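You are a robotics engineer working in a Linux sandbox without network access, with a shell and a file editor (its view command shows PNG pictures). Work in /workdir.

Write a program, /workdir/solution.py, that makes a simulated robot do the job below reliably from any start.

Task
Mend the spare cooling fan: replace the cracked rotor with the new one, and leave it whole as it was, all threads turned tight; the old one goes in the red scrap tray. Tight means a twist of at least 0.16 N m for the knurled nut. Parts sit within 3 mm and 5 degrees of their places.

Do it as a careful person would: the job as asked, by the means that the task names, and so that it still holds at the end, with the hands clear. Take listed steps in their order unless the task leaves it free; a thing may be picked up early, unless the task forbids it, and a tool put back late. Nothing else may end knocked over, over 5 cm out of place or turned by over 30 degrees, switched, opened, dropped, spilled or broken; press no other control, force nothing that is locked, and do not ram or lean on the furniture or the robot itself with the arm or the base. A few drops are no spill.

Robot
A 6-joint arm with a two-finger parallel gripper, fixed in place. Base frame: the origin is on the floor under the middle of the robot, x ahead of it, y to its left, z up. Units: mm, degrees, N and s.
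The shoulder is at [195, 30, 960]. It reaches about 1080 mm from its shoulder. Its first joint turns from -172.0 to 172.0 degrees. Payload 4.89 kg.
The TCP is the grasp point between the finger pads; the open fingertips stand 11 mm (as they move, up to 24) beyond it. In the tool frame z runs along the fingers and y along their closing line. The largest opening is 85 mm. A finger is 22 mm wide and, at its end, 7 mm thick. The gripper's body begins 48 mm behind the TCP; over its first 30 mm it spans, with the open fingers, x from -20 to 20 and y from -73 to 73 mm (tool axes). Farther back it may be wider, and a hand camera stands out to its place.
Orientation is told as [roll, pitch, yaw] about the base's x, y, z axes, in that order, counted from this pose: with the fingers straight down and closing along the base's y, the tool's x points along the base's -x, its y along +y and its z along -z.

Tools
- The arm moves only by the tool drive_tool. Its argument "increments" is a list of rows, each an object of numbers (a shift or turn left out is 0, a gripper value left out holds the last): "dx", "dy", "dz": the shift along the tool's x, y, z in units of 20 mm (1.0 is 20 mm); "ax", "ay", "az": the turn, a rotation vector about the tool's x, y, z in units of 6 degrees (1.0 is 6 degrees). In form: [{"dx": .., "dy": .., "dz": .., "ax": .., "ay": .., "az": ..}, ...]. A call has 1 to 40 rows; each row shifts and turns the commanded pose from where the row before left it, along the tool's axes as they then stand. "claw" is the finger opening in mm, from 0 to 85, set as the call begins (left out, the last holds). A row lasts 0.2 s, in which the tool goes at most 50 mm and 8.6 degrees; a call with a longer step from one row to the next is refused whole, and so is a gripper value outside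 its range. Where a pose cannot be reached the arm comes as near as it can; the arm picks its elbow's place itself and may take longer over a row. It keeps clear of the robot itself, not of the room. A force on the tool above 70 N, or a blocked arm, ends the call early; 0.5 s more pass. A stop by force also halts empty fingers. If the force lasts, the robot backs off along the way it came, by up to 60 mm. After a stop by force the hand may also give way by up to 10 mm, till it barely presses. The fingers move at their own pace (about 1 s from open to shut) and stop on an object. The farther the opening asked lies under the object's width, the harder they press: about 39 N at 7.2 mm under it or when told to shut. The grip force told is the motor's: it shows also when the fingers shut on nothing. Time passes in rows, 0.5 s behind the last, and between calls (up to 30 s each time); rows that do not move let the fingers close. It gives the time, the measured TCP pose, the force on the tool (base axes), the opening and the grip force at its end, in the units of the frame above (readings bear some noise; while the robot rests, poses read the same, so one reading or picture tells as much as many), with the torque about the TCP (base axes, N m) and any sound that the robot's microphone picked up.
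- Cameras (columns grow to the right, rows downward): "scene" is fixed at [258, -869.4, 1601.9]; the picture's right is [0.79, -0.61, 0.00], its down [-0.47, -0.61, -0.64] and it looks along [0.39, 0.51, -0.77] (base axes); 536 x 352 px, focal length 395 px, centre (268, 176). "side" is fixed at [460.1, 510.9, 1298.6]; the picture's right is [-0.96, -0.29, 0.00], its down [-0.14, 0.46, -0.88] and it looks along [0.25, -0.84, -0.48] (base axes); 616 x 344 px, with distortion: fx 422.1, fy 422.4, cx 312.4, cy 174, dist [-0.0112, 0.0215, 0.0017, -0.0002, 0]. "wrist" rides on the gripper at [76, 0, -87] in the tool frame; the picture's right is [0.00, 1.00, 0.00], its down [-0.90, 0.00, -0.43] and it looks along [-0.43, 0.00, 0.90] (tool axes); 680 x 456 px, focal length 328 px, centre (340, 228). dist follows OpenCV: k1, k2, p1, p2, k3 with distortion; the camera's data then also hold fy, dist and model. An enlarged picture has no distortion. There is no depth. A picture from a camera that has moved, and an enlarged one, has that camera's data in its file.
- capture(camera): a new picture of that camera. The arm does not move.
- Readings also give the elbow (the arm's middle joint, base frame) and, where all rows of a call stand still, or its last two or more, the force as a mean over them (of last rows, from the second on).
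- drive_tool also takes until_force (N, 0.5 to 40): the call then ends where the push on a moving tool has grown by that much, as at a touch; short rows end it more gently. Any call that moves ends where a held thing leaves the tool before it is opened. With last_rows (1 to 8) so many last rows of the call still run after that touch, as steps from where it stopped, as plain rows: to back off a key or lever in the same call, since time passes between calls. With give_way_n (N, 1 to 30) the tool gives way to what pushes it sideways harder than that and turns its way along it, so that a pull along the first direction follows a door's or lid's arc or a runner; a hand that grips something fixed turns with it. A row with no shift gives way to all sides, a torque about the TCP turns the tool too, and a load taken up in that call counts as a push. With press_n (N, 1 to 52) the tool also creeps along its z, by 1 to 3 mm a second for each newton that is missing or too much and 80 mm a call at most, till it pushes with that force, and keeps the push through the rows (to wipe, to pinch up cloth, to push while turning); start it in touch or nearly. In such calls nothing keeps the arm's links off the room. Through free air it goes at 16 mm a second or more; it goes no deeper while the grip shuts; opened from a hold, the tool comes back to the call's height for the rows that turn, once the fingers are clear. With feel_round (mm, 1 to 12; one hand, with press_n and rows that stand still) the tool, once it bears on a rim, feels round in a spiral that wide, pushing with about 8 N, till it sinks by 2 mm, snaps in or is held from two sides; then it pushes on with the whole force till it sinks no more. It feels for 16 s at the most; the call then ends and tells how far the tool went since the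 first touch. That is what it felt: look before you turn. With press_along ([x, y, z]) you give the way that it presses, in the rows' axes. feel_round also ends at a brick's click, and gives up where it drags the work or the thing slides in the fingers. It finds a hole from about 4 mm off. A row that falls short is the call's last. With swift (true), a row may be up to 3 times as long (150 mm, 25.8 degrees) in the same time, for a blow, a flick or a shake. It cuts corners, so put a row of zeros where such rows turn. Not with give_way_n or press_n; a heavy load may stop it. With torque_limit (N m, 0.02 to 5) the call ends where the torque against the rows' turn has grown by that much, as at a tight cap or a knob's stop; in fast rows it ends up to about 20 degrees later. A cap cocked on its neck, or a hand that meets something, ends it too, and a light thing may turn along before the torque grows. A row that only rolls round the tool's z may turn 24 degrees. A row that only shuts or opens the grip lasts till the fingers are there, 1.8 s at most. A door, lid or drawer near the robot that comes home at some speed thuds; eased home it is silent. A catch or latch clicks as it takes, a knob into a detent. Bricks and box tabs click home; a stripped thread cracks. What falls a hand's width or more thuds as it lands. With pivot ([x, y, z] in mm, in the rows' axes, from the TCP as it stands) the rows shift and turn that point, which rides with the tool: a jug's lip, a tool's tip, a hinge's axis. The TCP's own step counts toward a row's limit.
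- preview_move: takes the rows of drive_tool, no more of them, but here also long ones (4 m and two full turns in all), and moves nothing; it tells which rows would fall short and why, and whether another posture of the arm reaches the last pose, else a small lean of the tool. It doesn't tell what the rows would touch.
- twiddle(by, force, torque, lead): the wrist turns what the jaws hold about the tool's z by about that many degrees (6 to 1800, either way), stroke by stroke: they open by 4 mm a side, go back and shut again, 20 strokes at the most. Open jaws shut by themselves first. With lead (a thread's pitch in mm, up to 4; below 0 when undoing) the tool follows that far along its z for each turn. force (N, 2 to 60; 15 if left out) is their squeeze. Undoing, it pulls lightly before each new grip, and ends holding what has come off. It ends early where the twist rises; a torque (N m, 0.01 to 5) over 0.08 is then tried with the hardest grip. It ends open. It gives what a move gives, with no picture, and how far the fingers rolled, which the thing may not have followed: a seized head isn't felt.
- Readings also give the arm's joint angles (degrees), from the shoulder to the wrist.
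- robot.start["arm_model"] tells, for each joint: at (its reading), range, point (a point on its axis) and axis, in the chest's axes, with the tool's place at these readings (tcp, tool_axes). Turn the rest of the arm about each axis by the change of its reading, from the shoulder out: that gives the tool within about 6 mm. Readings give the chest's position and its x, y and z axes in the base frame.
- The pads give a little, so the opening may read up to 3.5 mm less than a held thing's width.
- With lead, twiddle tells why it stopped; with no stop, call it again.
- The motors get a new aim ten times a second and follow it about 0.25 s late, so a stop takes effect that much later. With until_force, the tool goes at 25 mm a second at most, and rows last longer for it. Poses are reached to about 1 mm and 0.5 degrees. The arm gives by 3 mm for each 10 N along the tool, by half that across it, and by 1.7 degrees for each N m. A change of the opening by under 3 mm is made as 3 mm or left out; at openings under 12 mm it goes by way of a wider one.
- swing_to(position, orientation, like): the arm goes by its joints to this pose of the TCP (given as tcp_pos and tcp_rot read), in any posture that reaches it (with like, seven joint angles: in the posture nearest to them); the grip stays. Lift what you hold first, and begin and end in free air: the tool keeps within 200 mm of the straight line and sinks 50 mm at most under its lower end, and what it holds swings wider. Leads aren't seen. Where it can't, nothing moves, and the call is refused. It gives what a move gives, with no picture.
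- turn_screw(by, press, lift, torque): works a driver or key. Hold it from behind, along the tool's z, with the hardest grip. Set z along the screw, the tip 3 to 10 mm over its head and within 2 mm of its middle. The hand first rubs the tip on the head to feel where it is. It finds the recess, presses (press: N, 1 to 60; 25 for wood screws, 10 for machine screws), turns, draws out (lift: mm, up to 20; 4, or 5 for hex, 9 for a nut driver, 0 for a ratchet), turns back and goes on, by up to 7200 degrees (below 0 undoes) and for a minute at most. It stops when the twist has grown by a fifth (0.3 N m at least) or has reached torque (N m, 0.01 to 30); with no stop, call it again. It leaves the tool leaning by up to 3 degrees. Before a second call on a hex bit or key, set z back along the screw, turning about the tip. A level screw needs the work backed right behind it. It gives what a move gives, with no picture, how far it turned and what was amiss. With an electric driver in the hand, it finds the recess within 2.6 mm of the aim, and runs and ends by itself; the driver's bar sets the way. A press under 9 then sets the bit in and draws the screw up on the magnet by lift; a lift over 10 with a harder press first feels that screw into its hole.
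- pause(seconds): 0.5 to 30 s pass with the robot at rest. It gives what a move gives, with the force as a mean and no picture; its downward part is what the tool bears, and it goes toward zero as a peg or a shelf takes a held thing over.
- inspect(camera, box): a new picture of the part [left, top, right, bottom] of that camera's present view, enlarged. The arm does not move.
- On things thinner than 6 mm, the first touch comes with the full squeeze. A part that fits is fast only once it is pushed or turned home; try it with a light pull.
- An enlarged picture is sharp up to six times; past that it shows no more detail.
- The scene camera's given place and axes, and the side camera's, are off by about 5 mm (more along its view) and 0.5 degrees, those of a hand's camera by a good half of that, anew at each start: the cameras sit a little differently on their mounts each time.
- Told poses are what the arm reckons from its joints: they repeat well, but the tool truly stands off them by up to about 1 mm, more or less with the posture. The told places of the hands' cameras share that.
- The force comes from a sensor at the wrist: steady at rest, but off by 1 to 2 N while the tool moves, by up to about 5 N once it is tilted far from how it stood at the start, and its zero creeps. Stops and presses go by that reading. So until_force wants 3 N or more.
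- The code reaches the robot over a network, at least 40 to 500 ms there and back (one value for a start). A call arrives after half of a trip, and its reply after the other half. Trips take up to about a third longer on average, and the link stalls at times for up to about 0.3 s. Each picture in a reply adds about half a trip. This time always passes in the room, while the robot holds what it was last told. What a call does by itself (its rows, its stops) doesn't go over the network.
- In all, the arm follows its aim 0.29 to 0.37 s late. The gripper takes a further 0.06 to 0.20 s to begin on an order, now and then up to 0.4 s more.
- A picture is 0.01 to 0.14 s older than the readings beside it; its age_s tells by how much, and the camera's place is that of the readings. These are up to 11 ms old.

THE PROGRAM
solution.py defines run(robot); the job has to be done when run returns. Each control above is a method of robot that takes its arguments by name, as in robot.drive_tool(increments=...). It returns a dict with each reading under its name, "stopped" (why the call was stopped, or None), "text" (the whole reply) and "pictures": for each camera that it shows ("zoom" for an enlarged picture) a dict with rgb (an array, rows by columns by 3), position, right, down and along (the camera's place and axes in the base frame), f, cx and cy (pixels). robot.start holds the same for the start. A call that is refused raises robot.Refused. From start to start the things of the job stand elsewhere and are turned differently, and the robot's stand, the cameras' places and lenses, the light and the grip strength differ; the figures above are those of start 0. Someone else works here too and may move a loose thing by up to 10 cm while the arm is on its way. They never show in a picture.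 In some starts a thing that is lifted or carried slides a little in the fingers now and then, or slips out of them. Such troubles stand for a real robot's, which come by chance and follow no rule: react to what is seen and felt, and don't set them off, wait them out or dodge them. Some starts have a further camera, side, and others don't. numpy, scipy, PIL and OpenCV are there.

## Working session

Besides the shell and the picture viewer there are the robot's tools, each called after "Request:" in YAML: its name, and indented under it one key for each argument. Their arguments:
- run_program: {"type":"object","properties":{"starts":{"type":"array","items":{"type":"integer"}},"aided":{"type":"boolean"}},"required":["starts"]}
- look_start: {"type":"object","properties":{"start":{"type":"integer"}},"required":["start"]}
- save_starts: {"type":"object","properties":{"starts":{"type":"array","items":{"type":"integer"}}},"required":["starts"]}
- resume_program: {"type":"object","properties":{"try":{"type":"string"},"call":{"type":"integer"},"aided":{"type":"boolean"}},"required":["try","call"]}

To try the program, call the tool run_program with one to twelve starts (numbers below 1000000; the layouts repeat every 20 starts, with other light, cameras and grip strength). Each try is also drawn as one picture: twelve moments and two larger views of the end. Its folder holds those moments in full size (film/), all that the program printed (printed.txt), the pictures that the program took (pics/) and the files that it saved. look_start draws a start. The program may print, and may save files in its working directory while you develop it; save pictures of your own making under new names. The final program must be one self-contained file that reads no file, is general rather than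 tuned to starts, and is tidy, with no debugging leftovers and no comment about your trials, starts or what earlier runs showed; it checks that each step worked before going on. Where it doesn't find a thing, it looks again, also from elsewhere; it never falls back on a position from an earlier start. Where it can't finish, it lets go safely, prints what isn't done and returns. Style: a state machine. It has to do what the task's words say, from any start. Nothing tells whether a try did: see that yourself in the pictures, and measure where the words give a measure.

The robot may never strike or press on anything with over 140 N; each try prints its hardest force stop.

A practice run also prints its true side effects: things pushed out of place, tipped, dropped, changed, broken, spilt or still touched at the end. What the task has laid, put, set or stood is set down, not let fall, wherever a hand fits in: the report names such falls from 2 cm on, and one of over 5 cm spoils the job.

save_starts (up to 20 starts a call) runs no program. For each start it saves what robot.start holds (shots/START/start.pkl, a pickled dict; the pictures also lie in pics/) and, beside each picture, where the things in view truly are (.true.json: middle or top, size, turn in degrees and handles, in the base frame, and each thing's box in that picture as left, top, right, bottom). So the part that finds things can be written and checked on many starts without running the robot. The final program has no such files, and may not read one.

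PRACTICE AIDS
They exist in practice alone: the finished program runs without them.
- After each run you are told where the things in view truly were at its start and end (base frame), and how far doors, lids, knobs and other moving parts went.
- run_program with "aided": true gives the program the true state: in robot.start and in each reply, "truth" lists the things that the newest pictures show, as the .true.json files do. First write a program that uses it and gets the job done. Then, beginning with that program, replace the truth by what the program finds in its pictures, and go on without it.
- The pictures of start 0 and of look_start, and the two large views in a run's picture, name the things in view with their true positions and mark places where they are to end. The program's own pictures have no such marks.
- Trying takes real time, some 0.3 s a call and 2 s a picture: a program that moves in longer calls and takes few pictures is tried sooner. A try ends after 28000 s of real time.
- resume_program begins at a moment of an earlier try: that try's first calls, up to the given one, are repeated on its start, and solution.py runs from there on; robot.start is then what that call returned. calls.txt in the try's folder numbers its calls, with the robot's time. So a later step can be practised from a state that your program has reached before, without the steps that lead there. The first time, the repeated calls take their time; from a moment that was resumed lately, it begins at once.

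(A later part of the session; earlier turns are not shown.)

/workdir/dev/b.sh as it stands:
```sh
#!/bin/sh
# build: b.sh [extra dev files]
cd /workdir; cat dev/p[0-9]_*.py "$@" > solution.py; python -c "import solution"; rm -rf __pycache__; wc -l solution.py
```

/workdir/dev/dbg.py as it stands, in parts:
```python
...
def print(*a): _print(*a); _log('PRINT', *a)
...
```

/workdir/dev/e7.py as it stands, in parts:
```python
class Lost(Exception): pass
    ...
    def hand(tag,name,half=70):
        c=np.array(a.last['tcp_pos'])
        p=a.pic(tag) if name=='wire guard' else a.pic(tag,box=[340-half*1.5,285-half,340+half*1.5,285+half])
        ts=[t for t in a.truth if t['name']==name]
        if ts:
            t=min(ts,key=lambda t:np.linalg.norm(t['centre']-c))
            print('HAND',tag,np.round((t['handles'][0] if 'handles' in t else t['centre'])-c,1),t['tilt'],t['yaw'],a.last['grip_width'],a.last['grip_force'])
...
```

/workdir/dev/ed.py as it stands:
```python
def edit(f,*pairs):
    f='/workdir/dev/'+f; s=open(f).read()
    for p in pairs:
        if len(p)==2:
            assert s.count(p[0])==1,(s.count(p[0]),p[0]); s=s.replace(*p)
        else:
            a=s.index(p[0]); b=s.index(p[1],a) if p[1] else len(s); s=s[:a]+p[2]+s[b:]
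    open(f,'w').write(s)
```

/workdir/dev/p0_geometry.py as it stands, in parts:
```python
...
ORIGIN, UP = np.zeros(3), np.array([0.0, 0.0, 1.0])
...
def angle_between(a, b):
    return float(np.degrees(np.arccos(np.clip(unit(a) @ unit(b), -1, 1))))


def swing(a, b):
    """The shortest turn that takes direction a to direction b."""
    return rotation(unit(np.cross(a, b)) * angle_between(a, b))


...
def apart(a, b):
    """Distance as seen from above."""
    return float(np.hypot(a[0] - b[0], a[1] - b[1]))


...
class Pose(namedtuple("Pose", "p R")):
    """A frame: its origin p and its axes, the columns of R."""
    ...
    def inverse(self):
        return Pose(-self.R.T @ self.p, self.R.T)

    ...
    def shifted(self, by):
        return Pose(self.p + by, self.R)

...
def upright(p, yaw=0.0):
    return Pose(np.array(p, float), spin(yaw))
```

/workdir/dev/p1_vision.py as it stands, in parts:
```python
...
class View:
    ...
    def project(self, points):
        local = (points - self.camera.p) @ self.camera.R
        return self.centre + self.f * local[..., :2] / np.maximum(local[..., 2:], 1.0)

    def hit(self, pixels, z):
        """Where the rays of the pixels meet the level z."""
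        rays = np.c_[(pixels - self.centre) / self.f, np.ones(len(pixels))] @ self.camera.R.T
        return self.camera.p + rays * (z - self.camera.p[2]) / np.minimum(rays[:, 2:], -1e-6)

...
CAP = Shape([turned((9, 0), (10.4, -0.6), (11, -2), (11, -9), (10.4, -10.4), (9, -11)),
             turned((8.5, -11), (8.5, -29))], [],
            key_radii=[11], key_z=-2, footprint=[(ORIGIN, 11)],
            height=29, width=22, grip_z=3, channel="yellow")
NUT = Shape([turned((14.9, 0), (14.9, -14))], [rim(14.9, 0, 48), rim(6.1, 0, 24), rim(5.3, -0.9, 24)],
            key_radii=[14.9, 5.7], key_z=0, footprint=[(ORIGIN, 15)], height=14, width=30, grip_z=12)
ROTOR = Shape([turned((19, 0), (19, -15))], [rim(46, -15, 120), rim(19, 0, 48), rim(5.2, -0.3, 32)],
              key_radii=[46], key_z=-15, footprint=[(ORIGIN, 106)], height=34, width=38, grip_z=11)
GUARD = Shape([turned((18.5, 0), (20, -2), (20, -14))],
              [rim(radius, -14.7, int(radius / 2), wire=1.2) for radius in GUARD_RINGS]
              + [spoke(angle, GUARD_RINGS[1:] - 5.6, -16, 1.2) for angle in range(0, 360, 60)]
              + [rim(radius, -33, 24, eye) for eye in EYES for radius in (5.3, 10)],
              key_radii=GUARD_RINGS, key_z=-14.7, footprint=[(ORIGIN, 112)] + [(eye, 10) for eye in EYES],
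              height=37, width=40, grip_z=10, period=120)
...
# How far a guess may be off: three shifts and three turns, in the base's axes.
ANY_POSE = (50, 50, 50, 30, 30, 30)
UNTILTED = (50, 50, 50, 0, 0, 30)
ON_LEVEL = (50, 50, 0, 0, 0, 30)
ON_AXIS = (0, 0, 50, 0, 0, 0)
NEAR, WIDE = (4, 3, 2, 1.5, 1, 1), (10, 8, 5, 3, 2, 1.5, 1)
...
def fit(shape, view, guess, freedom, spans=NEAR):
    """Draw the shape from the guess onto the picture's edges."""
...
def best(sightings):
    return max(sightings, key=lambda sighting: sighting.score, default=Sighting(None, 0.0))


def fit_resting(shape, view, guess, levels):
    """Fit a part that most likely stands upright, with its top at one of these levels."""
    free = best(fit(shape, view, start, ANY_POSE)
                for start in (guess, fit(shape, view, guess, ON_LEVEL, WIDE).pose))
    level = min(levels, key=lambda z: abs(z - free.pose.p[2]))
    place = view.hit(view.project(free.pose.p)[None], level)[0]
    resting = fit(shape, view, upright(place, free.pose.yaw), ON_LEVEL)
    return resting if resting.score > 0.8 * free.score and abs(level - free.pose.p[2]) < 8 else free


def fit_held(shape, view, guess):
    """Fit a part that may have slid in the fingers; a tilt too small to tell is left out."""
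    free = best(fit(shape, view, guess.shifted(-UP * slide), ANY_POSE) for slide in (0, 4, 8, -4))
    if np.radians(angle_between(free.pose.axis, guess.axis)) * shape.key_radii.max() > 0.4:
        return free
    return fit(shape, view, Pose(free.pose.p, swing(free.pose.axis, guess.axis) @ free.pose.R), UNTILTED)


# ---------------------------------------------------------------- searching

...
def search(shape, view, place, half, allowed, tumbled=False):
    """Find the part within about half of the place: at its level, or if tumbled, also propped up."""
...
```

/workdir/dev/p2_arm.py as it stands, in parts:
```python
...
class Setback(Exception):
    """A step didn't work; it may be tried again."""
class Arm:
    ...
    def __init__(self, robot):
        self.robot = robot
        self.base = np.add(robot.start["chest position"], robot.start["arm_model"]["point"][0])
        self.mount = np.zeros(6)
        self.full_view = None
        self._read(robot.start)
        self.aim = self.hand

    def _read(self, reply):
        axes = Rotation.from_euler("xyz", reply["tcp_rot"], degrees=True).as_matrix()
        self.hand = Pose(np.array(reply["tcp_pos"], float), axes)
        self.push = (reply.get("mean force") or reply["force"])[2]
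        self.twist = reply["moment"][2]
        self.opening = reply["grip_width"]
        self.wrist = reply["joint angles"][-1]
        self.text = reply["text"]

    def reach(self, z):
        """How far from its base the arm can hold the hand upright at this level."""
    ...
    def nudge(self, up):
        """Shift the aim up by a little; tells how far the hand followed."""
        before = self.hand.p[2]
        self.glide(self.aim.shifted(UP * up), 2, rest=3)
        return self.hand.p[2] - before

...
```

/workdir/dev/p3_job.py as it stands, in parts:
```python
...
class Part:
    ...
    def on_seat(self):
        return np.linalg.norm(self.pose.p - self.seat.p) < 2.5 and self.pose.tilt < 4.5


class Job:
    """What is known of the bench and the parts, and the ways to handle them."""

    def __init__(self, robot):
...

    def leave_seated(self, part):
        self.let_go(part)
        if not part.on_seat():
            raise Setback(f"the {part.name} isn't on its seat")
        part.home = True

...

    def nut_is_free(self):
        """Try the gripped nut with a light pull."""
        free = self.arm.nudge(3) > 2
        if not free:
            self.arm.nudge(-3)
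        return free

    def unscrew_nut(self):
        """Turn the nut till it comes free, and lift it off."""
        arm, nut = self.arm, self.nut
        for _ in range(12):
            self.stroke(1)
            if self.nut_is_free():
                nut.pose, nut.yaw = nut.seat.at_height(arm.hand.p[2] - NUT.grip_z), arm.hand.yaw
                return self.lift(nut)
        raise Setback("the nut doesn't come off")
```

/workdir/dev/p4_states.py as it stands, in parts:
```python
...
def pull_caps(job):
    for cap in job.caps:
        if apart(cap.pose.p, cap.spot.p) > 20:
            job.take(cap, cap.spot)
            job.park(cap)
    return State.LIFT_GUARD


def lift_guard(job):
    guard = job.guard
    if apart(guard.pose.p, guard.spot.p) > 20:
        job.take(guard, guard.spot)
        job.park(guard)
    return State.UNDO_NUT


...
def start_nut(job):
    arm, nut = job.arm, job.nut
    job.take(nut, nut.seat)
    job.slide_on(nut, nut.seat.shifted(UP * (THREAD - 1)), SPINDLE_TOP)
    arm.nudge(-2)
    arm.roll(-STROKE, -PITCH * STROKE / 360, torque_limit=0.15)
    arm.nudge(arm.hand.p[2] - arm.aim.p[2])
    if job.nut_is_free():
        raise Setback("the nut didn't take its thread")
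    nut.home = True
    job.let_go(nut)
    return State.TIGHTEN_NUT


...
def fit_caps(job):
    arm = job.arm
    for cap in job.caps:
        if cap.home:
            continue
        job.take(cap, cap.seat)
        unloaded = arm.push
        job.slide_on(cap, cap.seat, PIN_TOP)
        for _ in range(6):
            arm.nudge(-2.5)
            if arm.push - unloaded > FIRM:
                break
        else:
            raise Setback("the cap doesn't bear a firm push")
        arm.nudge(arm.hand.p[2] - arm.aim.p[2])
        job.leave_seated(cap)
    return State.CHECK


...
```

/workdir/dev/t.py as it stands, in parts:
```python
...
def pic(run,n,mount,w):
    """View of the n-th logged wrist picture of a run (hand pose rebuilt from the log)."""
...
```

View /workdir/v/a.png

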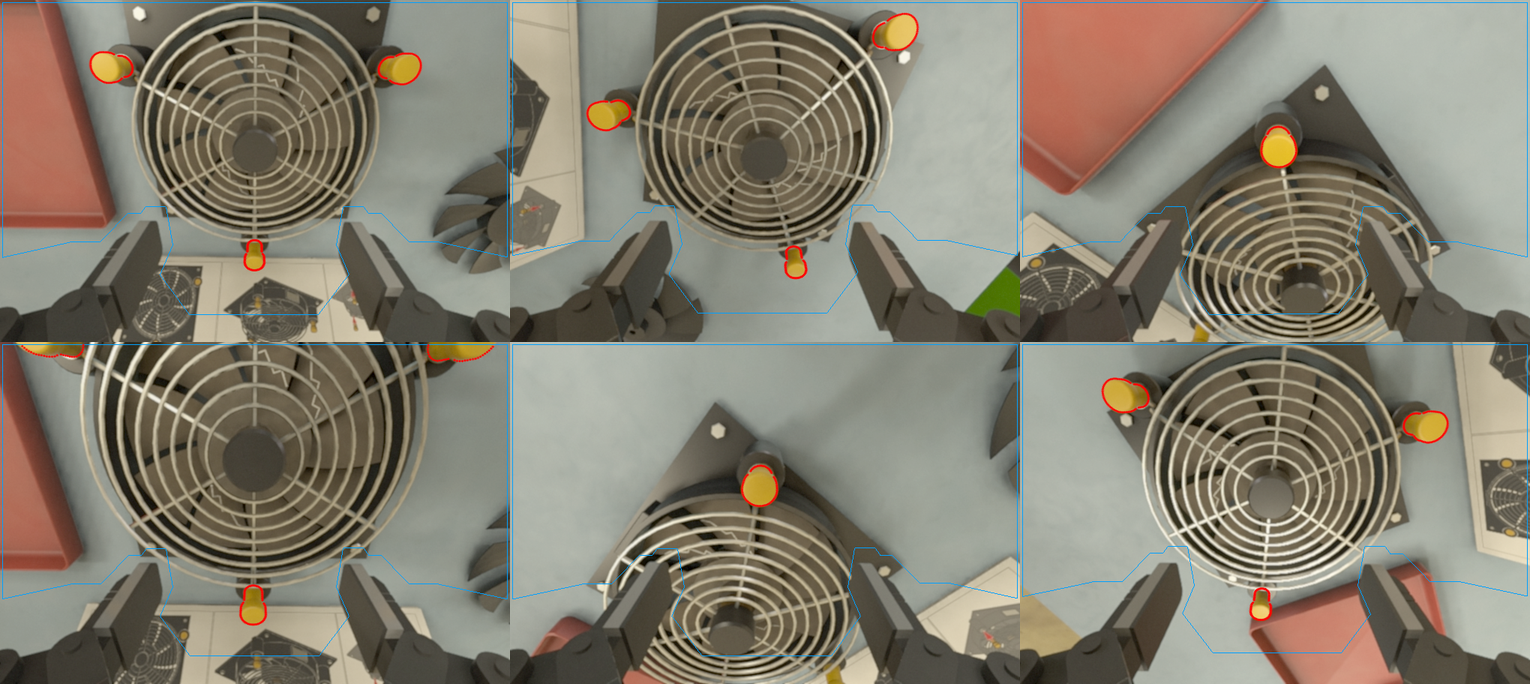

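```bash
cd /workdir; L=runs/013_start30/log.txt; awk '/STATE PULL_CAPS -> LIFT/{f=1} /STATE UNDO_NUT/{f=0} f' $L | cut -c1-230 | awk 'NR<42 || NR>70'
```

```text
STATE PULL_CAPS -> LIFT_GUARD [ 753.9 -159.1  740.4] y-0.1 t0.0
 drv 2 {} [ 550.2 -334.4  878.4] y0.0 t0.8 aim- [ 0.1  0.2 -0. ] Mz 0.0 w 42.0 j6 -47.1 t: 180.3 force: [-0.4, -0.1, -0.5]
 drv 8 {'claw': 60} [ 754.2 -158.6  881.9] y0.0 t0.2 aim- [-0.3 -0.5  0.5] Mz 0.03 w 60.0 j6 -23.7 t: 183.2 force: [-0.4, 0.1, 0.1]
 pic 30 [754.2, -158.6, 881.9, 0.2, 0.0, 0.0, 60.0, -1.64, 2.21, -5.01, -0.23, 0.24, 0.35]
SEE fit_resting [ 753.8 -158.9  827.4] y-0.1 t0.0 0.82
 drv 10 {'until_force': 8} [ 754.1 -159.3  837.2] y-0.1 t0.2 aim- [-0.3  0.3  0.2] Mz 0.02 w 60.0 j6 -23.8 t: 187.2 force: [0.0, 0.4, 0.3]
 pic 31 [754.1, -159.3, 837.2, 0.2, -0.0, -0.1, 60.0, -1.64, 2.21, -5.01, -0.23, 0.24, 0.35]
SEE fit_resting [ 753.6 -159.1  827.4] y-0.1 t0.0 0.83
 drv 0 {'claw': 24} [ 754.1 -159.3  837.4] y0.0 t0.2 aim- [-0.3  0.3 -0. ] Mz 0.03 w 40.0 j6 -23.8 t: 189.5 force: [-0.8, 1.1, 0.6]
 drv 10 {'until_force': 30} [ 753.9 -159.3  884.7] y-0.1 t0.2 aim- [-0.1  0.3  0.7] Mz 0.0 w 40.0 j6 -23.8 t: 192.4 force: [-0.3, 0.1, -2.4]
 drv 1 {} [ 753.9 -159.3  884.7] y-0.1 t0.2 aim- [-0.1  0.3  0.7] Mz 0.01 w 40.0 j6 -23.8 t: 194.0 force: [-0.3, 0.3, -2.4]
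 drv 11 {} [529.2 135.8 878.7] y-0.1 t0.2 aim- [ 0.2 -0.1 -0.3] Mz 0.02 w 40.0 j6 0.2 t: 197.5 force: [-0.1, -0.1, -2.1]
 drv 3 {} [529.3 136.  803.4] y-0.1 t0.2 aim- [0. 0. 0.] Mz 0.01 w 24.0 j6 0.2 t: 199.4 force: [-0.1, 0.1, 0.3] stopped in row 5: the held thing left the tool; the commanded pose is now the measured one
STATE LIFT_GUARD -> None [ 753.9 -159.1  740.4] y-0.1 t0.0
PRINT Trying to lift the guard off: a part slipped out of the fingers.
 drv 0 {} [529.4 135.8 803.6] y-0.1 t0.2 aim- [-0.1  0.2 -0.2] Mz 0.02 w 24.0 j6 0.2 t: 201.3 force: [-0.3, -0.1, 0.0]
 drv 0 {'claw': 44.0} [529.4 135.9 803.6] y-0.1 t0.2 aim- [-0.1  0.1 -0.2] Mz 0.01 w 44.0 j6 0.2 t: 202.8 force: [-0.1, -0.1, 0.0]
 drv 15 {'until_force': 30} [529.  136.  878.5] y-0.1 t0.2 aim- [ 0.3  0.  -0.1] Mz 0.01 w 44.0 j6 0.2 t: 207.2 force: [-0.1, 0.6, -0.3]
STATE RECOVER -> LIFT_GUARD [ 753.9 -159.1  740.4] y-0.1 t0.0
STATE LIFT_GUARD -> UNDO_NUT [ 753.9 -159.1  740.4] y-0.1 t0.0
 drv 11 {'claw': 50} [ 753.8 -159.6  878.7] y-0.1 t0.2 aim- [ 0.1  0.5 -0.3] Mz 0.02 w 50.0 j6 -23.8 t: 210.7 force: [-0.6, 0.6, 0.0]
 drv 1 {'claw': 50} [ 753.5 -159.3  859.9] y-0.1 t0.2 aim- [ 0.4  0.2 -0.5] Mz 0.02 w 50.0 j6 -23.8 t: 212.2 force: [-0.1, 0.3, 0.1]
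 pic 32 [753.5, -159.3, 859.9, 0.2, -0.0, -0.1, 50.0, -1.64, 2.21, -5.01, -0.23, 0.24, 0.35]
SEE nut True [ 753.9 -159.1  802.7] y-0.1 t0.0
 drv 9 {'until_force': 8} [ 753.7 -159.5  815. ] y-0.1 t0.2 aim- [ 0.2  0.4 -0.3] Mz 0.02 w 50.0 j6 -23.8 t: 215.8 force: [-0.1, 0.2, -0.2]
 pic 33 [753.7, -159.5, 815.0, 0.2, -0.0, -0.1, 50.0, -1.64, 2.21, -5.01, -0.23, 0.24, 0.35]
SEE nut True [ 753.9 -159.1  802.4] y-0.1 t0.0
 drv 0 {'claw': 42} [ 753.7 -159.5  815.1] y-0.1 t0.2 aim- [ 0.2  0.4 -0.4] Mz 0.03 w 42.0 j6 -23.8 t: 217.7 force: [-0.1, 0.3, 0.2]
 drv 9 {} [ 753.8 -159.6  815.1] y-178.8 t0.1 aim- [ 0.1  0.5 -0.4] Mz 0.02 w 42.0 j6 154.9 t: 220.4 force: [-0.7, 0.4, -0.4]
 drv 0 {'claw': 14} [ 753.7 -159.4  815. ] y-178.8 t0.2 aim- [ 0.2  0.3 -0.3] Mz 0.02 w 30.0 j6 154.9 t: 221.9 force: [-0.3, 0.6, 0.1]
 drv 39 {} [ 754.  -158.5  816.2] y131.3 t0.1 aim- [-0.1 -0.6 -0.2] Mz 0.0 w 27.6 j6 -155.1 t: 230.9 force: [0.5, 4.5, 0.0]
 drv 2 {} [ 754.  -158.5  816.2] y131.4 t0.1 aim- [-0.1 -0.6  2.8] Mz -0.01 w 27.6 j6 -155.1 t: 232.9 force: [2.1, 2.8, -6.5]
 drv 2 {} [ 754.  -158.4  816.2] y131.4 t0.1 aim- [-0.1 -0.7 -0.2] Mz -0.02 w 27.6 j6 -155.1 t: 234.8 force: [0.8, 3.3, -0.2]
 drv 0 {'claw': 42} [ 753.7 -159.6  816.4] y131.4 t0.1 aim- [ 0.2  0.5 -0.4] Mz 0.01 w 42.0 j6 -155.2 t: 236.3 force: [-0.6, 0.2, -0.3]
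 drv 16 {} [ 753.6 -159.7  816.4] y-178.9 t0.3 aim- [ 0.3  0.6 -0.4] Mz 0.01 w 42.0 j6 155.1 t: 240.5 force: [0.0, 0.1, -0.2]
 drv 0 {'claw': 14} [ 753.7 -159.4  816.7] y-178.8 t0.1 aim- [ 0.2  0.3 -0.7] Mz 0.01 w 27.6 j6 155.1 t: 242.2 force: [0.3, 1.5, 0.3]
 drv 39 {} [ 753.9 -158.5  817.8] y131.1 t0.2 aim- [ 0.  -0.6 -0.5] Mz -0.01 w 27.6 j6 -154.9 t: 251.0 force: [0.8, 3.0, 0.2]
 drv 2 {} [ 753.9 -158.5  817.8] y131.1 t0.2 aim- [ 0.  -0.6  2.5] Mz -0.01 w 27.6 j6 -155.0 t: 252.9 force: [3.1, 2.8, -6.2]
 drv 2 {} [ 753.9 -158.5  817.8] y131.1 t0.2 aim- [ 0.  -0.6 -0.5] Mz -0.01 w 27.6 j6 -155.0 t: 254.8 force: [1.3, 3.5, 0.3]
 drv 0 {'claw': 42} [ 753.7 -159.5  817.7] y131.2 t0.3 aim- [ 0.2  0.4 -0.4] Mz 0.01 w 42.0 j6 -154.9 t: 256.4 force: [-0.4, 0.5, 0.1]
 drv 16 {} [ 753.7 -159.6  817.3] y-178.9 t0.1 aim- [ 0.2  0.5 -0. ] Mz 0.03 w 42.0 j6 155.0 t: 260.5 force: [-0.5, 0.4, 0.0]
 drv 17 {} [ 543.5 -158.9  878.3] y0.0 t0.1 aim- [0.  0.3 0.1] Mz 0.02 w 27.6 j6 -33.5 t: 362.0 force: [0.1, 0.4, -0.9]
 drv 3 {} [ 543.4 -159.3  782.4] y0.0 t0.1 aim- [ 0.1  0.7 -0. ] Mz 0.03 w 27.6 j6 -33.6 t: 363.9 force: [-0.1, -0.3, -0.4]
 pic 34 [543.4, -159.3, 782.4, 0.1, 0.0, 0.0, 27.6, -1.64, 2.21, -5.01, -0.23, 0.24, 0.35]
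SEE fit_held [ 540.9 -158.9  769.9] y-131.1 t0.2 0.89
GRIP nut [ -2.5   0.4 -12.5] y-131.1 t0.2
 drv 1 {} [ 546.3 -160.1  783.3] y0.0 t0.1 aim- [ 0.   0.6 -0.4] Mz 0.01 w 27.6 j6 -33.5 t: 365.9 force: [-0.1, 0.2, -0.5]
 drv 1 {} [ 546.3 -160.1  783.3] y0.0 t0.1 aim- [ 0.   0.5 -0.5] Mz 0.02 w 27.6 j6 -33.5 t: 367.4 force: [-0.4, 0.1, -0.6]
 drv 1 {} [ 546.2 -160.1  783.1] y-0.0 t0.5 aim- [ 0.1  0.5 -0.3] Mz 0.03 w 27.6 j6 -33.6 t: 369.0 force: [0.0, 0.3, -0.6]
 drv 8 {'until_force': 3.5} [ 546.6 -159.7  766.8] y-0.0 t0.5 aim- [-0.3  0.1 -0. ] Mz 0.02 w 27.6 j6 -33.5 t: 371.4 force: [-0.3, 0.3, 1.4] stopped in row 8: the force on the tool changed by as much as was asked; the commanded po
 drv 0 {'claw': 50} [ 546.6 -159.7  766.8] y-0.0 t0.5 aim- [-0.3  0.1 -0. ] Mz 0.03 w 50.0 j6 -33.5 t: 372.9 force: [-0.1, 0.4, 0.3]
 drv 3 {} [ 546.2 -159.6  812. ] y-0.0 t0.5 aim- [-0.1 -0.1 -0.2] Mz 0.0 w 50.0 j6 -33.5 t: 374.9 force: [-0.1, 0.2, -0.1]
 pic 35 [546.2, -159.6, 812.0, -0.1, -0.5, -0.0, 50.0, -1.64, 2.21, -5.01, -0.23, 0.24, 0.35]
SEE fit_resting [ 544.5 -159.1  754.4] y-131.1 t0.0 0.89
```

```bash
cd /workdir/dev; python - <<'E'
from ed import edit
edit('p1_vision.py',
 ('''ANY_POSE = (50, 50, 50, 30, 30, 30)
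UNTILTED = (50, 50, 50, 0, 0, 30)
''','''ANY_POSE = (50, 50, 50, 30, 30, 30)
IN_HAND = (1, 1, 20, 30, 30, 30)
UNTILTED = (1, 1, 20, 0, 0, 30)
'''),
 ('def fit_resting','# ---------------------------------------------------------------- searching','''def fit_resting(shape, view, guess, levels):
    """Fit a part that most likely stands upright, with its top at one of these levels."""
    free = best(fit(shape, view, start, ANY_POSE)
                for start in (guess, fit(shape, view, guess, ON_LEVEL, WIDE).pose))
    level = min(levels, key=lambda z: abs(z - free.pose.p[2]))
    resting = best(fit(shape, view, upright(view.hit(view.project(pose.p)[None], level)[0], pose.yaw), ON_LEVEL)
                   for pose in (guess, free.pose))
    return resting if resting.score > 0.8 * free.score else free


def fit_held(shape, view, guess):
    """Fit a part that may have slid in the fingers; a tilt too small to tell is left out."""
    free = best(fit(shape, view, guess.shifted(-UP * slide), IN_HAND) for slide in (0, 4, 8, -4))
    if np.radians(angle_between(free.pose.axis, guess.axis)) * shape.key_radii.max() > 0.4:
        return free
    return fit(shape, view, Pose(free.pose.p, swing(free.pose.axis, guess.axis) @ free.pose.R), UNTILTED)


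'''))
E
cat > t9.py <<'E'
from t import *
import re
SH={'cap':CAP,'nut':NUT,'guard':GUARD,'cracked':ROTOR,'new':ROTOR}
for run in sys.argv[1:]:
    n=0
    for l in open(f'../runs/{run}/log.txt'):
        if l.startswith(' pic'): n=int(l.split()[1])
        if l.startswith('GRIP'):
            sh=SH[l.split()[1]]; v=pic(run,n,None,0); y=float(re.search(r' y(\S+)',l)[1])
            s=fit_held(sh,v,v.hand@upright([0,0,-sh.grip_z],y)); r=v.hand.inverse()@s.pose
            print(n,l.strip(),'->',r.p.round(1),round(r.tilt,1),round(s.score,2))
E
python t9.py 013_start21 013_start25 013_start30; cat t3.py
```

```text
14 GRIP cap [ 1.1 -0.1 -3.5] y-0.1 t0.8 -> [ 0.4  0.  -2.9] 0.0 0.98
18 GRIP cap [ 7.   0.5 -7.6] y59.7 t10.2 -> [ 0.2  0.3 -2.8] 0.0 0.96
22 GRIP cap [ 7.9  0.  -8.1] y-60.2 t10.6 -> [ 0.6 -0.1 -2.8] 0.0 0.93
26 GRIP guard [ 0.1  0.4 -9.8] y0.3 t0.1 -> [ 0.1  0.3 -9.8] 0.2 0.77
30 GRIP nut [  1.3   0.4 -12. ] y-115.7 t0.1 -> [  1.3   0.4 -12. ] 0.0 0.91
35 GRIP cracked rotor [  0.6   0.6 -11. ] y0.1 t0.2 -> [  0.6   0.6 -11.1] 0.0 0.98
39 GRIP new rotor [  0.8   0.  -10.9] y0.1 t0.1 -> [  0.8   0.  -10.9] 0.0 0.9
43 GRIP nut [ -0.9  -0.6 -11.7] y-115.7 t0.1 -> [ -0.9  -0.6 -11.7] 0.0 0.89
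50 GRIP guard [  0.2   0.4 -10.3] y0.2 t0.3 -> [  0.2   0.4 -10.3] 0.3 0.81
54 GRIP cap [ 7.   0.5 -8.4] y0.3 t10.0 -> [ 0.1  0.3 -3.4] 0.0 0.93
58 GRIP cap [-1.1  0.5 -3.2] y59.7 t0.2 -> [-0.8  0.6 -3.6] 0.0 0.89
62 GRIP cap [-0.8 -0.2 -3.1] y-60.2 t0.0 -> [-0.5 -0.2 -3.4] 0.0 0.94
70 GRIP cap [ 2.1  0.1 -4.7] y0.0 t4.1 -> [-0.6 -0.2 -2.8] 0.0 0.93
78 GRIP cap [ 6.1  0.2 -6.1] y0.3 t8.8 -> [ 0.1  0.2 -2. ] 0.0 0.93
79 GRIP cap [ 5.4  0.3 -6.2] y0.3 t4.2 -> [ 0.   0.3 -2.2] 3.0 0.85
87 GRIP cap [ 3.  -0.  -5.3] y0.2 t3.5 -> [ 0.4  0.  -3.3] 0.0 0.91
95 GRIP cap [ 7.   0.4 -8.9] y0.1 t10.4 -> [ 0.1  0.1 -4. ] 0.0 0.91
14 GRIP cap [ 2.6 -0.9 -5.5] y-0.2 t3.7 -> [-0.1 -0.9 -3.5] 0.0 0.91
18 GRIP cap [-0.2 -0.5 -3.9] y60.0 t3.4 -> [-0.  -0.4 -4. ] 3.3 0.98
22 GRIP cap [ 0.5 -0.5 -2.2] y-60.1 t1.0 -> [ 0.9 -0.5 -2.3] 0.0 0.96
26 GRIP guard [ -0.3  -0.5 -10.6] y-0.4 t0.3 -> [ -0.3  -0.5 -10.6] 0.3 0.74
30 GRIP nut [  0.4  -0.5 -12.9] y-120.8 t0.0 -> [  0.3  -0.5 -12.8] 0.0 0.88
35 GRIP cracked rotor [  0.8  -0.5 -12.8] y42.3 t7.9 -> [  0.7  -0.5 -12.7] 7.9 0.89
39 GRIP new rotor [ -0.   -0.8 -11.2] y0.1 t0.3 -> [ -0.   -0.8 -11.1] 0.0 0.91
43 GRIP nut [ -0.7  -0.1 -12.2] y-120.7 t0.2 -> [ -0.8  -0.1 -12.1] 0.0 0.88
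50 GRIP guard [  0.2  -0.6 -10.1] y-0.2 t0.2 -> [  0.3  -0.5 -10.2] 0.0 0.76
54 GRIP cap [ 4.5 -0.7 -6. ] y0.1 t6.1 -> [ 0.1 -0.7 -2.6] 0.0 0.89
58 GRIP cap [-0.1 -0.2 -2.9] y59.6 t0.2 -> [-0.1 -0.3 -2.9] 0.0 0.96
62 GRIP cap [ 8.5 -1.3 -9.7] y-60.0 t14.5 -> [-0.5 -0.6 -3.2] 0.0 0.96
63 GRIP cap [ 8.4 -1.1 -9.7] y-60.0 t14.5 -> [-0.6 -0.4 -3.2] 0.0 0.92
20 GRIP cap [-1.1 -0.  -3.1] y-0.2 t1.3 -> [-0.2 -0.  -3.7] 0.0 0.95
24 GRIP cap [-1.2 -0.1 -3.3] y60.0 t0.8 -> [-0.5 -0.1 -3.9] 0.0 0.87
28 GRIP cap [-0.8  0.2 -2.7] y-59.9 t0.8 -> [-0.2  0.2 -3.2] 0.0 0.92
34 GRIP nut [ -2.5   0.4 -12.5] y-131.1 t0.2 -> [ -2.4   0.4 -12.7] 0.0 0.89
39 GRIP cracked rotor [ -0.1  -0.  -10.9] y-0.1 t0.4 -> [ -0.1  -0.  -11. ] 0.5 0.95
43 GRIP new rotor [ -0.3   0.4 -11.8] y0.0 t0.1 -> [ -0.3   0.4 -11.8] 0.0 0.88
47 GRIP nut [  0.5   0.4 -11.1] y-131.1 t0.0 -> [  0.5   0.4 -11.1] 0.0 0.91
56 GRIP guard [  0.1   0.5 -10.3] y0.4 t0.2 -> [  0.1   0.2 -10.3] 0.0 0.71
62 GRIP cap [ 0.7  0.3 -3.2] y60.1 t0.2 -> [ 0.5  0.2 -2.9] 0.0 0.81
66 GRIP cap [ 0.2 -0.2 -4.4] y59.9 t0.4 -> [ 0.1 -0.1 -4.3] 0.0 0.98
70 GRIP cap [ 1.1  0.6 -3.7] y-59.6 t2.4 -> [-0.5  0.5 -2.7] 0.0 0.94
78 GRIP cap [ 0.3  0.5 -2.9] y59.8 t0.3 -> [ 0.3  0.6 -2.9] 0.0 0.82
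86 GRIP cap [ 0.2  0.  -3.2] y59.9 t0.2 -> [ 0.1 -0.1 -3.1] 0.0 0.8
94 GRIP cap [-0.1  0.1 -3.4] y60.5 t0.1 -> [-0.   0.1 -3.4] 0.0 0.8
102 GRIP cap [ 0.1  0.2 -3.6] y60.5 t0.4 -> [ 0.2  0.3 -3.7] 0.0 0.81
110 GRIP cap [ 0.9  0.4 -3.2] y60.8 t0.1 -> [ 0.6  0.5 -2.9] 0.0 0.8
from t import *
def held(d,n,w,sh,z,free=(3,2,6,4,4,0),show=None):
    v=load(f'{d}/{n}.pkl',MOUNTS[d][0],w); g=upright(v.tool.p-UP*z); p,s=fit(sh,v,g,free)
    if show is not None: show.append(draw(v,[(sh,p)]))
    return v,p,s
ims=[]
for sh,w,z,h,names,pre in ((CAP,21.6,9,29,['hcap0c','hcap0d'],('pcap0_z',40,769)),(NUT,29.6,12,14,['hnc','hnd'],('nut1_z',50,754)),(ROTOR,37,11,34,['hra','hrb'],('new_z',55,774)),(GUARD,40,10,37,['hgc','hgd'],('guard_near0',55,777))):
    print(names)
    for d in RUNS:
        if not glob.glob(f'{d}/{names[1]}.pkl'): continue
        sw=ims if d.endswith('15') else None
        v=load(f'{d}/{pre[0]}.pkl',MOUNTS[d][0],pre[1]); t0=time.time(); q,s=fit(sh,v,upright(at_height(v.tool.p,pre[2])),ON_LEVEL); o=f'{d[-3:]} {time.time()-t0:.2f}s {s:.2f}'
        if sw is not None: ims.append(draw(v,[(sh,q)]))
        q2,_=fit(sh,v,q,ANY_POSE); o+=f' dz {q2.p[2]-q.p[2]:4.1f} t{q2.tilt:.1f}'
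        for k,n in enumerate(names):
            v,p,s=held(d,n,w,sh,z,(3,3,6,4,4,3),sw if k else None)
            if k==0: o+=f' pre {v.tool.inverse().apply(q.p)[:2]}'
            o+=f' | {v.tool.inverse().apply(p.apply(-UP*h))+UP*(h+z)} t{p.tilt:.1f} {s:.2f}'
        print(o)
mont(ims,3)
```

```bash
cd /workdir/dev; python - <<'E'
from ed import edit
edit('p2_arm.py',
 ('''        self.full_view = None
''','''        self.full_view = None
        self.snaps = 0
'''),
 ('''        self.text = reply["text"]
''','''        self.text = reply["text"]
        self.snaps += "snap" in self.text
'''))
edit('p3_job.py',
 ('''self.pose.tilt < 4.5

''','''self.pose.tilt < 4.5

    def parked(self):
        return np.linalg.norm(self.pose.p - self.spot.p) < 20 and self.pose.tilt < 4.5

'''),
 ('    def nut_is_free','    def unscrew_nut',''),
 ('''    def leave_seated(''','''    def comes_free(self):
        """Try the gripped part with a light pull."""
        free = self.arm.nudge(3) > 2
        if not free:
            self.arm.nudge(-3)
        return free

    def leave_seated('''),
 ('self.nut_is_free()','self.comes_free()'))
edit('p4_states.py',
 ('if apart(cap.pose.p, cap.spot.p) > 20:','if not cap.parked():'),
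 ('if apart(guard.pose.p, guard.spot.p) > 20:','if not guard.parked():'),
 ('job.nut_is_free()','job.comes_free()'),
 ('''        unloaded = arm.push
''','''        unloaded, snaps = arm.push, arm.snaps
'''),
 ('''        arm.nudge(arm.hand.p[2] - arm.aim.p[2])
        job.leave_seated(cap)
''','''        arm.nudge(arm.hand.p[2] - arm.aim.p[2])
        if arm.snaps == snaps and job.comes_free():
            raise Setback("the cap didn't snap on")
        job.leave_seated(cap)
'''))
E
./b.sh dev/dbg.py
```

```text
1271 solution.py
```

Request:
run_program:
  starts: [40,41,42,43,44,45,46,47,48,49,50,51]

```text
start 40: the program ran to its end; ended at 737 s after 369 calls; force stops 0; side effects: none; picture: runs/014_start40/film.png
truly, at the start (base frame, mm): new rotor middle [666.0, -43.0, 757.0], turned -70.0 degrees; wire guard middle [770.0, -310.0, 808.0], turned -90.0 degrees; knurled nut middle [754.0, -310.0, 795.0], turned -90.0 degrees; retaining cap middle [888.0, -310.0, 809.0], turned -90.0 degrees; retaining cap middle [687.0, -194.0, 809.0], turned -90.0 degrees; retaining cap middle [687.0, -426.0, 809.0], turned -90.0 degrees; cracked rotor middle [754.0, -310.0, 771.0], turned -90.0 degrees; red scrap tray top [754.0, -630.0, 744.0], turned -90.0 degrees
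truly, at the end (base frame, mm): new rotor middle [754.0, -310.0, 771.0], turned -68.0 degrees; wire guard middle [770.0, -310.0, 808.0], turned -90.0 degrees; retaining cap middle [888.0, -310.0, 809.0], turned -90.0 degrees; retaining cap middle [687.0, -194.0, 809.0], turned -90.0 degrees; retaining cap middle [687.0, -426.0, 809.0], turned -90.0 degrees; cracked rotor middle [751.0, -631.0, 761.0], turned -90.0 degrees; red scrap tray top [754.0, -630.0, 744.0], turned -90.0 degrees; leaflet middle [1035.0, -273.0, 873.0], turned -92.0 degrees; red scrap tray middle [754.0, -630.0, 755.0], turned -90.0 degrees
The nut is tightened to 0.32 N m.
The fan is mended, and the cracked rotor lies in the scrap tray.

start 41: the program ran to its end; ended at 807 s after 378 calls; force stops 0; side effects: none; picture: runs/014_start41/film.png
truly, at the start (base frame, mm): new rotor middle [562.0, 48.0, 757.0], turned -117.0 degrees; wire guard middle [670.0, -310.0, 808.0], turned -90.0 degrees; knurled nut middle [654.0, -310.0, 795.0], turned -90.0 degrees; retaining cap middle [788.0, -310.0, 809.0], turned -90.0 degrees; retaining cap middle [587.0, -194.0, 809.0], turned -90.0 degrees; retaining cap middle [587.0, -426.0, 809.0], turned -90.0 degrees; cracked rotor middle [654.0, -310.0, 771.0], turned -90.0 degrees; red scrap tray top [654.0, -630.0, 744.0], turned -90.0 degrees; folded orange t-shirt middle [570.0, 569.0, 792.0], turned -90.0 degrees
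truly, at the end (base frame, mm): new rotor middle [654.0, -310.0, 771.0], turned -116.0 degrees; wire guard middle [670.0, -311.0, 808.0], turned -90.0 degrees; knurled nut middle [654.0, -310.0, 795.0], turned -83.0 degrees; retaining cap middle [788.0, -310.0, 809.0], turned -89.0 degrees; retaining cap middle [587.0, -194.0, 809.0], turned -90.0 degrees; retaining cap middle [587.0, -426.0, 809.0], turned -90.0 degrees; cracked rotor middle [653.0, -629.0, 761.0], turned -90.0 degrees; red scrap tray top [654.0, -630.0, 744.0], turned -90.0 degrees; leaflet middle [931.0, -269.0, 873.0], turned -85.0 degrees; red scrap tray middle [654.0, -630.0, 755.0], turned -90.0 degrees
The nut is tightened to 0.30 N m.
The fan is mended, and the cracked rotor lies in the scrap tray.

start 42: the program ran to its end; ended at 1068 s after 536 calls; force stops 0; side effects: none; picture: runs/014_start42/film.png
truly, at the start (base frame, mm): new rotor middle [516.0, -62.0, 757.0], turned -132.0 degrees; wire guard middle [620.0, -360.0, 808.0], turned -90.0 degrees; knurled nut middle [604.0, -360.0, 795.0], turned -90.0 degrees; retaining cap middle [738.0, -360.0, 809.0], turned -90.0 degrees; retaining cap middle [537.0, -244.0, 809.0], turned -90.0 degrees; retaining cap middle [537.0, -476.0, 809.0], turned -90.0 degrees; cracked rotor middle [604.0, -360.0, 771.0], turned -90.0 degrees; red scrap tray top [604.0, -680.0, 744.0], turned -90.0 degrees
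truly, at the end (base frame, mm): new rotor middle [604.0, -360.0, 771.0], turned -132.0 degrees; wire guard middle [620.0, -361.0, 808.0], turned -90.0 degrees; knurled nut middle [604.0, -360.0, 795.0], turned -43.0 degrees; retaining cap middle [738.0, -360.0, 809.0], turned -89.0 degrees; retaining cap middle [537.0, -244.0, 809.0], turned -90.0 degrees; retaining cap middle [537.0, -476.0, 809.0], turned -91.0 degrees; cracked rotor middle [603.0, -681.0, 761.0], turned -90.0 degrees; red scrap tray top [604.0, -680.0, 744.0], turned -90.0 degrees; leaflet middle [892.0, -440.0, 873.0], turned -90.0 degrees; red scrap tray middle [604.0, -680.0, 755.0], turned -90.0 degrees
Trying to lift the guard off: a part slipped out of the fingers.
The nut is tightened to 0.32 N m.
Not done: push the caps home; look the work over.

start 43: the program ran to its end; ended at 204 s after 138 calls; force stops 0; side effects: none; picture: runs/014_start43/film.png
truly, at the start (base frame, mm): new rotor middle [569.0, 149.0, 757.0], turned -148.0 degrees; wire guard middle [620.0, -160.0, 808.0], turned -90.0 degrees; knurled nut middle [604.0, -160.0, 795.0], turned -90.0 degrees; retaining cap middle [738.0, -160.0, 809.0], turned -90.0 degrees; retaining cap middle [537.0, -44.0, 809.0], turned -90.0 degrees; retaining cap middle [537.0, -276.0, 809.0], turned -90.0 degrees; cracked rotor middle [604.0, -160.0, 771.0], turned -90.0 degrees; red scrap tray top [604.0, -480.0, 744.0], turned -90.0 degrees
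truly, at the end (base frame, mm): new rotor middle [569.0, 149.0, 757.0], turned -148.0 degrees; wire guard middle [620.0, -160.0, 808.0], turned -90.0 degrees; knurled nut middle [604.0, -160.0, 795.0], turned -90.0 degrees; retaining cap middle [738.0, -160.0, 809.0], turned -90.0 degrees; retaining cap middle [537.0, -44.0, 809.0], turned -90.0 degrees; retaining cap middle [537.0, -276.0, 809.0], turned -90.0 degrees; cracked rotor middle [604.0, -160.0, 771.0], turned -90.0 degrees; red scrap tray top [604.0, -480.0, 744.0], turned -90.0 degrees; leaflet middle [877.0, -137.0, 873.0], turned -89.0 degrees; red scrap tray middle [604.0, -480.0, 755.0], turned -90.0 degrees
Trying to pull the caps off: the fingers couldn't be set round the cap.
Trying to pull the caps off: the fingers couldn't be set round the cap.
Trying to pull the caps off: the fingers couldn't be set round the cap.
Trying to pull the caps off: the fingers couldn't be set round the cap.
Trying to pull the caps off: the fingers couldn't be set round the cap.
Trying to pull the caps off: the fingers couldn't be set round the cap.
Not done: pull the caps off; lift the guard off; undo the nut; put the cracked rotor in the scrap tray; put the new rotor on; start the nut on its thread; tighten the nut; put the guard back; push the caps home; look the work over.

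start 44: the program ran to its end; ended at 842 s after 381 calls; force stops 0; side effects: none; picture: runs/014_start44/film.png
truly, at the start (base frame, mm): new rotor middle [728.0, 83.0, 757.0], turned -154.0 degrees; wire guard middle [720.0, -260.0, 808.0], turned -90.0 degrees; knurled nut middle [704.0, -260.0, 795.0], turned -90.0 degrees; retaining cap middle [838.0, -260.0, 809.0], turned -90.0 degrees; retaining cap middle [637.0, -144.0, 809.0], turned -90.0 degrees; retaining cap middle [637.0, -376.0, 809.0], turned -90.0 degrees; cracked rotor middle [704.0, -260.0, 771.0], turned -90.0 degrees; red scrap tray top [704.0, -580.0, 744.0], turned -90.0 degrees
truly, at the end (base frame, mm): new rotor middle [704.0, -260.0, 771.0], turned -157.0 degrees; wire guard middle [719.0, -260.0, 808.0], turned -90.0 degrees; retaining cap middle [838.0, -260.0, 809.0], turned -110.0 degrees; retaining cap middle [637.0, -144.0, 809.0], turned -90.0 degrees; retaining cap middle [637.0, -376.0, 809.0], turned -90.0 degrees; cracked rotor middle [703.0, -582.0, 761.0], turned -90.0 degrees; red scrap tray top [704.0, -580.0, 744.0], turned -90.0 degrees; leaflet middle [987.0, -256.0, 873.0], turned -88.0 degrees; red scrap tray middle [704.0, -580.0, 755.0], turned -90.0 degrees
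Trying to undo the nut: a part slipped out of the fingers.
The nut is tightened to 0.52 N m.
The fan is mended, and the cracked rotor lies in the scrap tray.

start 45: the program ran to its end; ended at 1166 s after 531 calls; force stops 0; side effects: none; picture: runs/014_start45/film.png
truly, at the start (base frame, mm): new rotor middle [582.0, -30.0, 757.0], turned 85.0 degrees; wire guard middle [770.0, -310.0, 808.0], turned -90.0 degrees; knurled nut middle [754.0, -310.0, 795.0], turned -90.0 degrees; retaining cap middle [888.0, -310.0, 809.0], turned -90.0 degrees; retaining cap middle [687.0, -194.0, 809.0], turned -90.0 degrees; retaining cap middle [687.0, -426.0, 809.0], turned -90.0 degrees; cracked rotor middle [754.0, -310.0, 771.0], turned -90.0 degrees; red scrap tray top [754.0, -630.0, 744.0], turned -90.0 degrees
truly, at the end (base frame, mm): new rotor middle [754.0, -310.0, 771.0], turned 85.0 degrees; wire guard middle [770.0, -310.0, 808.0], turned -90.0 degrees; knurled nut middle [754.0, -310.0, 795.0], turned -82.0 degrees; retaining cap middle [888.0, -310.0, 809.0], turned -90.0 degrees; retaining cap middle [687.0, -194.0, 809.0], turned -89.0 degrees; retaining cap middle [687.0, -426.0, 809.0], turned -90.0 degrees; cracked rotor middle [749.0, -631.0, 761.0], turned -90.0 degrees; red scrap tray top [754.0, -630.0, 744.0], turned -90.0 degrees; leaflet middle [1034.0, -349.0, 873.0], turned -94.0 degrees; red scrap tray middle [754.0, -630.0, 755.0], turned -90.0 degrees
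The nut is tightened to 0.50 N m.
Not done: push the caps home; look the work over.

start 46: the program ran to its end; ended at 776 s after 409 calls; force stops 0; side effects: none; picture: runs/014_start46/film.png
truly, at the start (base frame, mm): new rotor middle [604.0, 138.0, 757.0], turned 138.0 degrees; wire guard middle [670.0, -210.0, 808.0], turned -90.0 degrees; knurled nut middle [654.0, -210.0, 795.0], turned -90.0 degrees; retaining cap middle [788.0, -210.0, 809.0], turned -90.0 degrees; retaining cap middle [587.0, -94.0, 809.0], turned -90.0 degrees; retaining cap middle [587.0, -326.0, 809.0], turned -90.0 degrees; cracked rotor middle [654.0, -210.0, 771.0], turned -90.0 degrees; red scrap tray top [654.0, -530.0, 744.0], turned -90.0 degrees; leaflet middle [923.0, -215.0, 873.0], turned -90.0 degrees
truly, at the end (base frame, mm): new rotor middle [654.0, -210.0, 771.0], turned 138.0 degrees; wire guard middle [669.0, -210.0, 808.0], turned -90.0 degrees; retaining cap middle [788.0, -210.0, 809.0], turned -90.0 degrees; retaining cap middle [587.0, -94.0, 809.0], turned -90.0 degrees; retaining cap middle [587.0, -326.0, 809.0], turned -90.0 degrees; cracked rotor middle [650.0, -532.0, 761.0], turned -90.0 degrees; red scrap tray top [654.0, -530.0, 744.0], turned -90.0 degrees; leaflet middle [923.0, -215.0, 873.0], turned -90.0 degrees; red scrap tray middle [654.0, -530.0, 755.0], turned -90.0 degrees
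Trying to pull the caps off: the fingers couldn't be set round the cap.
The nut is tightened to 0.31 N m.
The fan is mended, and the cracked rotor lies in the scrap tray.

start 47: the program ran to its end; ended at 977 s after 531 calls; force stops 0; side effects: none; picture: runs/014_start47/film.png
truly, at the start (base frame, mm): new rotor middle [597.0, 83.0, 757.0], turned 48.0 degrees; wire guard middle [620.0, -210.0, 808.0], turned -90.0 degrees; retaining cap middle [738.0, -210.0, 809.0], turned -90.0 degrees; retaining cap middle [537.0, -94.0, 809.0], turned -90.0 degrees; retaining cap middle [537.0, -326.0, 809.0], turned -90.0 degrees; cracked rotor middle [604.0, -210.0, 771.0], turned -90.0 degrees; red scrap tray top [604.0, -530.0, 744.0], turned -90.0 degrees
truly, at the end (base frame, mm): new rotor middle [604.0, -211.0, 771.0], turned 48.0 degrees; wire guard middle [620.0, -211.0, 808.0], turned -90.0 degrees; retaining cap middle [738.0, -210.0, 809.0], turned -90.0 degrees; retaining cap middle [537.0, -94.0, 809.0], turned -90.0 degrees; retaining cap middle [537.0, -326.0, 809.0], turned -90.0 degrees; cracked rotor middle [604.0, -531.0, 761.0], turned -90.0 degrees; red scrap tray top [604.0, -530.0, 744.0], turned -90.0 degrees; leaflet middle [895.0, -300.0, 873.0], turned -88.0 degrees; red scrap tray middle [604.0, -530.0, 755.0], turned -90.0 degrees
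The nut is tightened to 0.48 N m.
Not done: push the caps home; look the work over.

start 48: the program ran to its end; ended at 963 s after 394 calls; force stops 0; side effects: none; picture: runs/014_start48/film.png
truly, at the start (base frame, mm): new rotor middle [512.0, 130.0, 757.0], turned 178.0 degrees; wire guard middle [720.0, -260.0, 808.0], turned -90.0 degrees; retaining cap middle [838.0, -260.0, 809.0], turned -90.0 degrees; retaining cap middle [637.0, -144.0, 809.0], turned -90.0 degrees; retaining cap middle [637.0, -376.0, 809.0], turned -90.0 degrees; cracked rotor middle [704.0, -260.0, 771.0], turned -90.0 degrees; red scrap tray top [704.0, -580.0, 744.0], turned -90.0 degrees
truly, at the end (base frame, mm): new rotor middle [704.0, -260.0, 771.0], turned 174.0 degrees; wire guard middle [720.0, -260.0, 808.0], turned -90.0 degrees; retaining cap middle [838.0, -260.0, 809.0], turned -96.0 degrees; retaining cap middle [637.0, -144.0, 809.0], turned -88.0 degrees; retaining cap middle [637.0, -376.0, 809.0], turned -90.0 degrees; cracked rotor middle [702.0, -581.0, 761.0], turned -90.0 degrees; red scrap tray top [704.0, -580.0, 744.0], turned -90.0 degrees; leaflet middle [985.0, -265.0, 873.0], turned -89.0 degrees; red scrap tray middle [704.0, -580.0, 755.0], turned -90.0 degrees
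Trying to put the new rotor on: a part slipped out of the fingers.
The nut is tightened to 0.31 N m.
The fan is mended, and the cracked rotor lies in the scrap tray.

start 49: the program ran to its end; ended at 1175 s after 547 calls; force stops 0; side effects: none; picture: runs/014_start49/film.png
truly, at the start (base frame, mm): new rotor middle [566.0, -6.0, 757.0], turned -80.0 degrees; wire guard middle [670.0, -310.0, 808.0], turned -90.0 degrees; knurled nut middle [654.0, -310.0, 795.0], turned -90.0 degrees; retaining cap middle [788.0, -310.0, 809.0], turned -90.0 degrees; retaining cap middle [587.0, -194.0, 809.0], turned -90.0 degrees; retaining cap middle [587.0, -426.0, 809.0], turned -90.0 degrees; cracked rotor middle [654.0, -310.0, 771.0], turned -90.0 degrees; red scrap tray top [654.0, -630.0, 744.0], turned -90.0 degrees
truly, at the end (base frame, mm): new rotor middle [654.0, -310.0, 771.0], turned -80.0 degrees; wire guard middle [670.0, -310.0, 808.0], turned -90.0 degrees; retaining cap middle [788.0, -310.0, 809.0], turned -90.0 degrees; retaining cap middle [587.0, -194.0, 809.0], turned -90.0 degrees; retaining cap middle [587.0, -426.0, 809.0], turned -90.0 degrees; cracked rotor middle [651.0, -631.0, 761.0], turned -90.0 degrees; red scrap tray top [654.0, -630.0, 744.0], turned -90.0 degrees; leaflet middle [919.0, -356.0, 873.0], turned -91.0 degrees; red scrap tray middle [654.0, -630.0, 755.0], turned -90.0 degrees
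The nut is tightened to 0.30 N m.
Not done: push the caps home; look the work over.

start 50: the program ran to its end; ended at 928 s after 504 calls; force stops 0; side effects: none; picture: runs/014_start50/film.png
truly, at the start (base frame, mm): new rotor middle [871.0, 195.0, 757.0], turned 6.0 degrees; wire guard middle [770.0, -160.0, 808.0], turned -90.0 degrees; knurled nut middle [754.0, -160.0, 795.0], turned -90.0 degrees; retaining cap middle [888.0, -160.0, 809.0], turned -90.0 degrees; retaining cap middle [687.0, -44.0, 809.0], turned -90.0 degrees; retaining cap middle [687.0, -276.0, 809.0], turned -90.0 degrees; cracked rotor middle [754.0, -160.0, 771.0], turned -90.0 degrees; red scrap tray top [754.0, -480.0, 744.0], turned -90.0 degrees
truly, at the end (base frame, mm): new rotor middle [754.0, -161.0, 771.0], turned 6.0 degrees; wire guard middle [770.0, -161.0, 808.0], turned -90.0 degrees; retaining cap middle [888.0, -160.0, 809.0], turned -89.0 degrees; retaining cap middle [687.0, -44.0, 809.0], turned -90.0 degrees; retaining cap middle [687.0, -276.0, 809.0], turned -90.0 degrees; cracked rotor middle [753.0, -481.0, 761.0], turned -90.0 degrees; red scrap tray top [754.0, -480.0, 744.0], turned -90.0 degrees; leaflet middle [1052.0, -160.0, 873.0], turned -91.0 degrees; red scrap tray middle [754.0, -480.0, 755.0], turned -90.0 degrees
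The nut is tightened to 0.47 N m.
The fan is mended, and the cracked rotor lies in the scrap tray.

start 51: the program ran to its end; ended at 1109 s after 532 calls; force stops 0; side effects: none; picture: runs/014_start51/film.png
truly, at the start (base frame, mm): new rotor middle [630.0, 46.0, 757.0], turned 61.0 degrees; wire guard middle [620.0, -310.0, 808.0], turned -90.0 degrees; knurled nut middle [604.0, -310.0, 795.0], turned -90.0 degrees; retaining cap middle [738.0, -310.0, 809.0], turned -90.0 degrees; retaining cap middle [537.0, -194.0, 809.0], turned -90.0 degrees; retaining cap middle [537.0, -426.0, 809.0], turned -90.0 degrees; cracked rotor middle [604.0, -310.0, 771.0], turned -90.0 degrees; red scrap tray top [604.0, -630.0, 744.0], turned -90.0 degrees
truly, at the end (base frame, mm): new rotor middle [604.0, -311.0, 771.0], turned 61.0 degrees; wire guard middle [620.0, -311.0, 808.0], turned -90.0 degrees; knurled nut middle [604.0, -310.0, 795.0], turned -45.0 degrees; retaining cap middle [738.0, -310.0, 809.0], turned -89.0 degrees; retaining cap middle [537.0, -194.0, 809.0], turned -89.0 degrees; retaining cap middle [537.0, -426.0, 809.0], turned -90.0 degrees; cracked rotor middle [601.0, -631.0, 761.0], turned -90.0 degrees; red scrap tray top [604.0, -630.0, 744.0], turned -90.0 degrees; leaflet middle [881.0, -400.0, 873.0], turned -88.0 degrees; red scrap tray middle [604.0, -630.0, 755.0], turned -90.0 degrees
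The nut is tightened to 0.47 N m.
Not done: push the caps home; look the work over.
```

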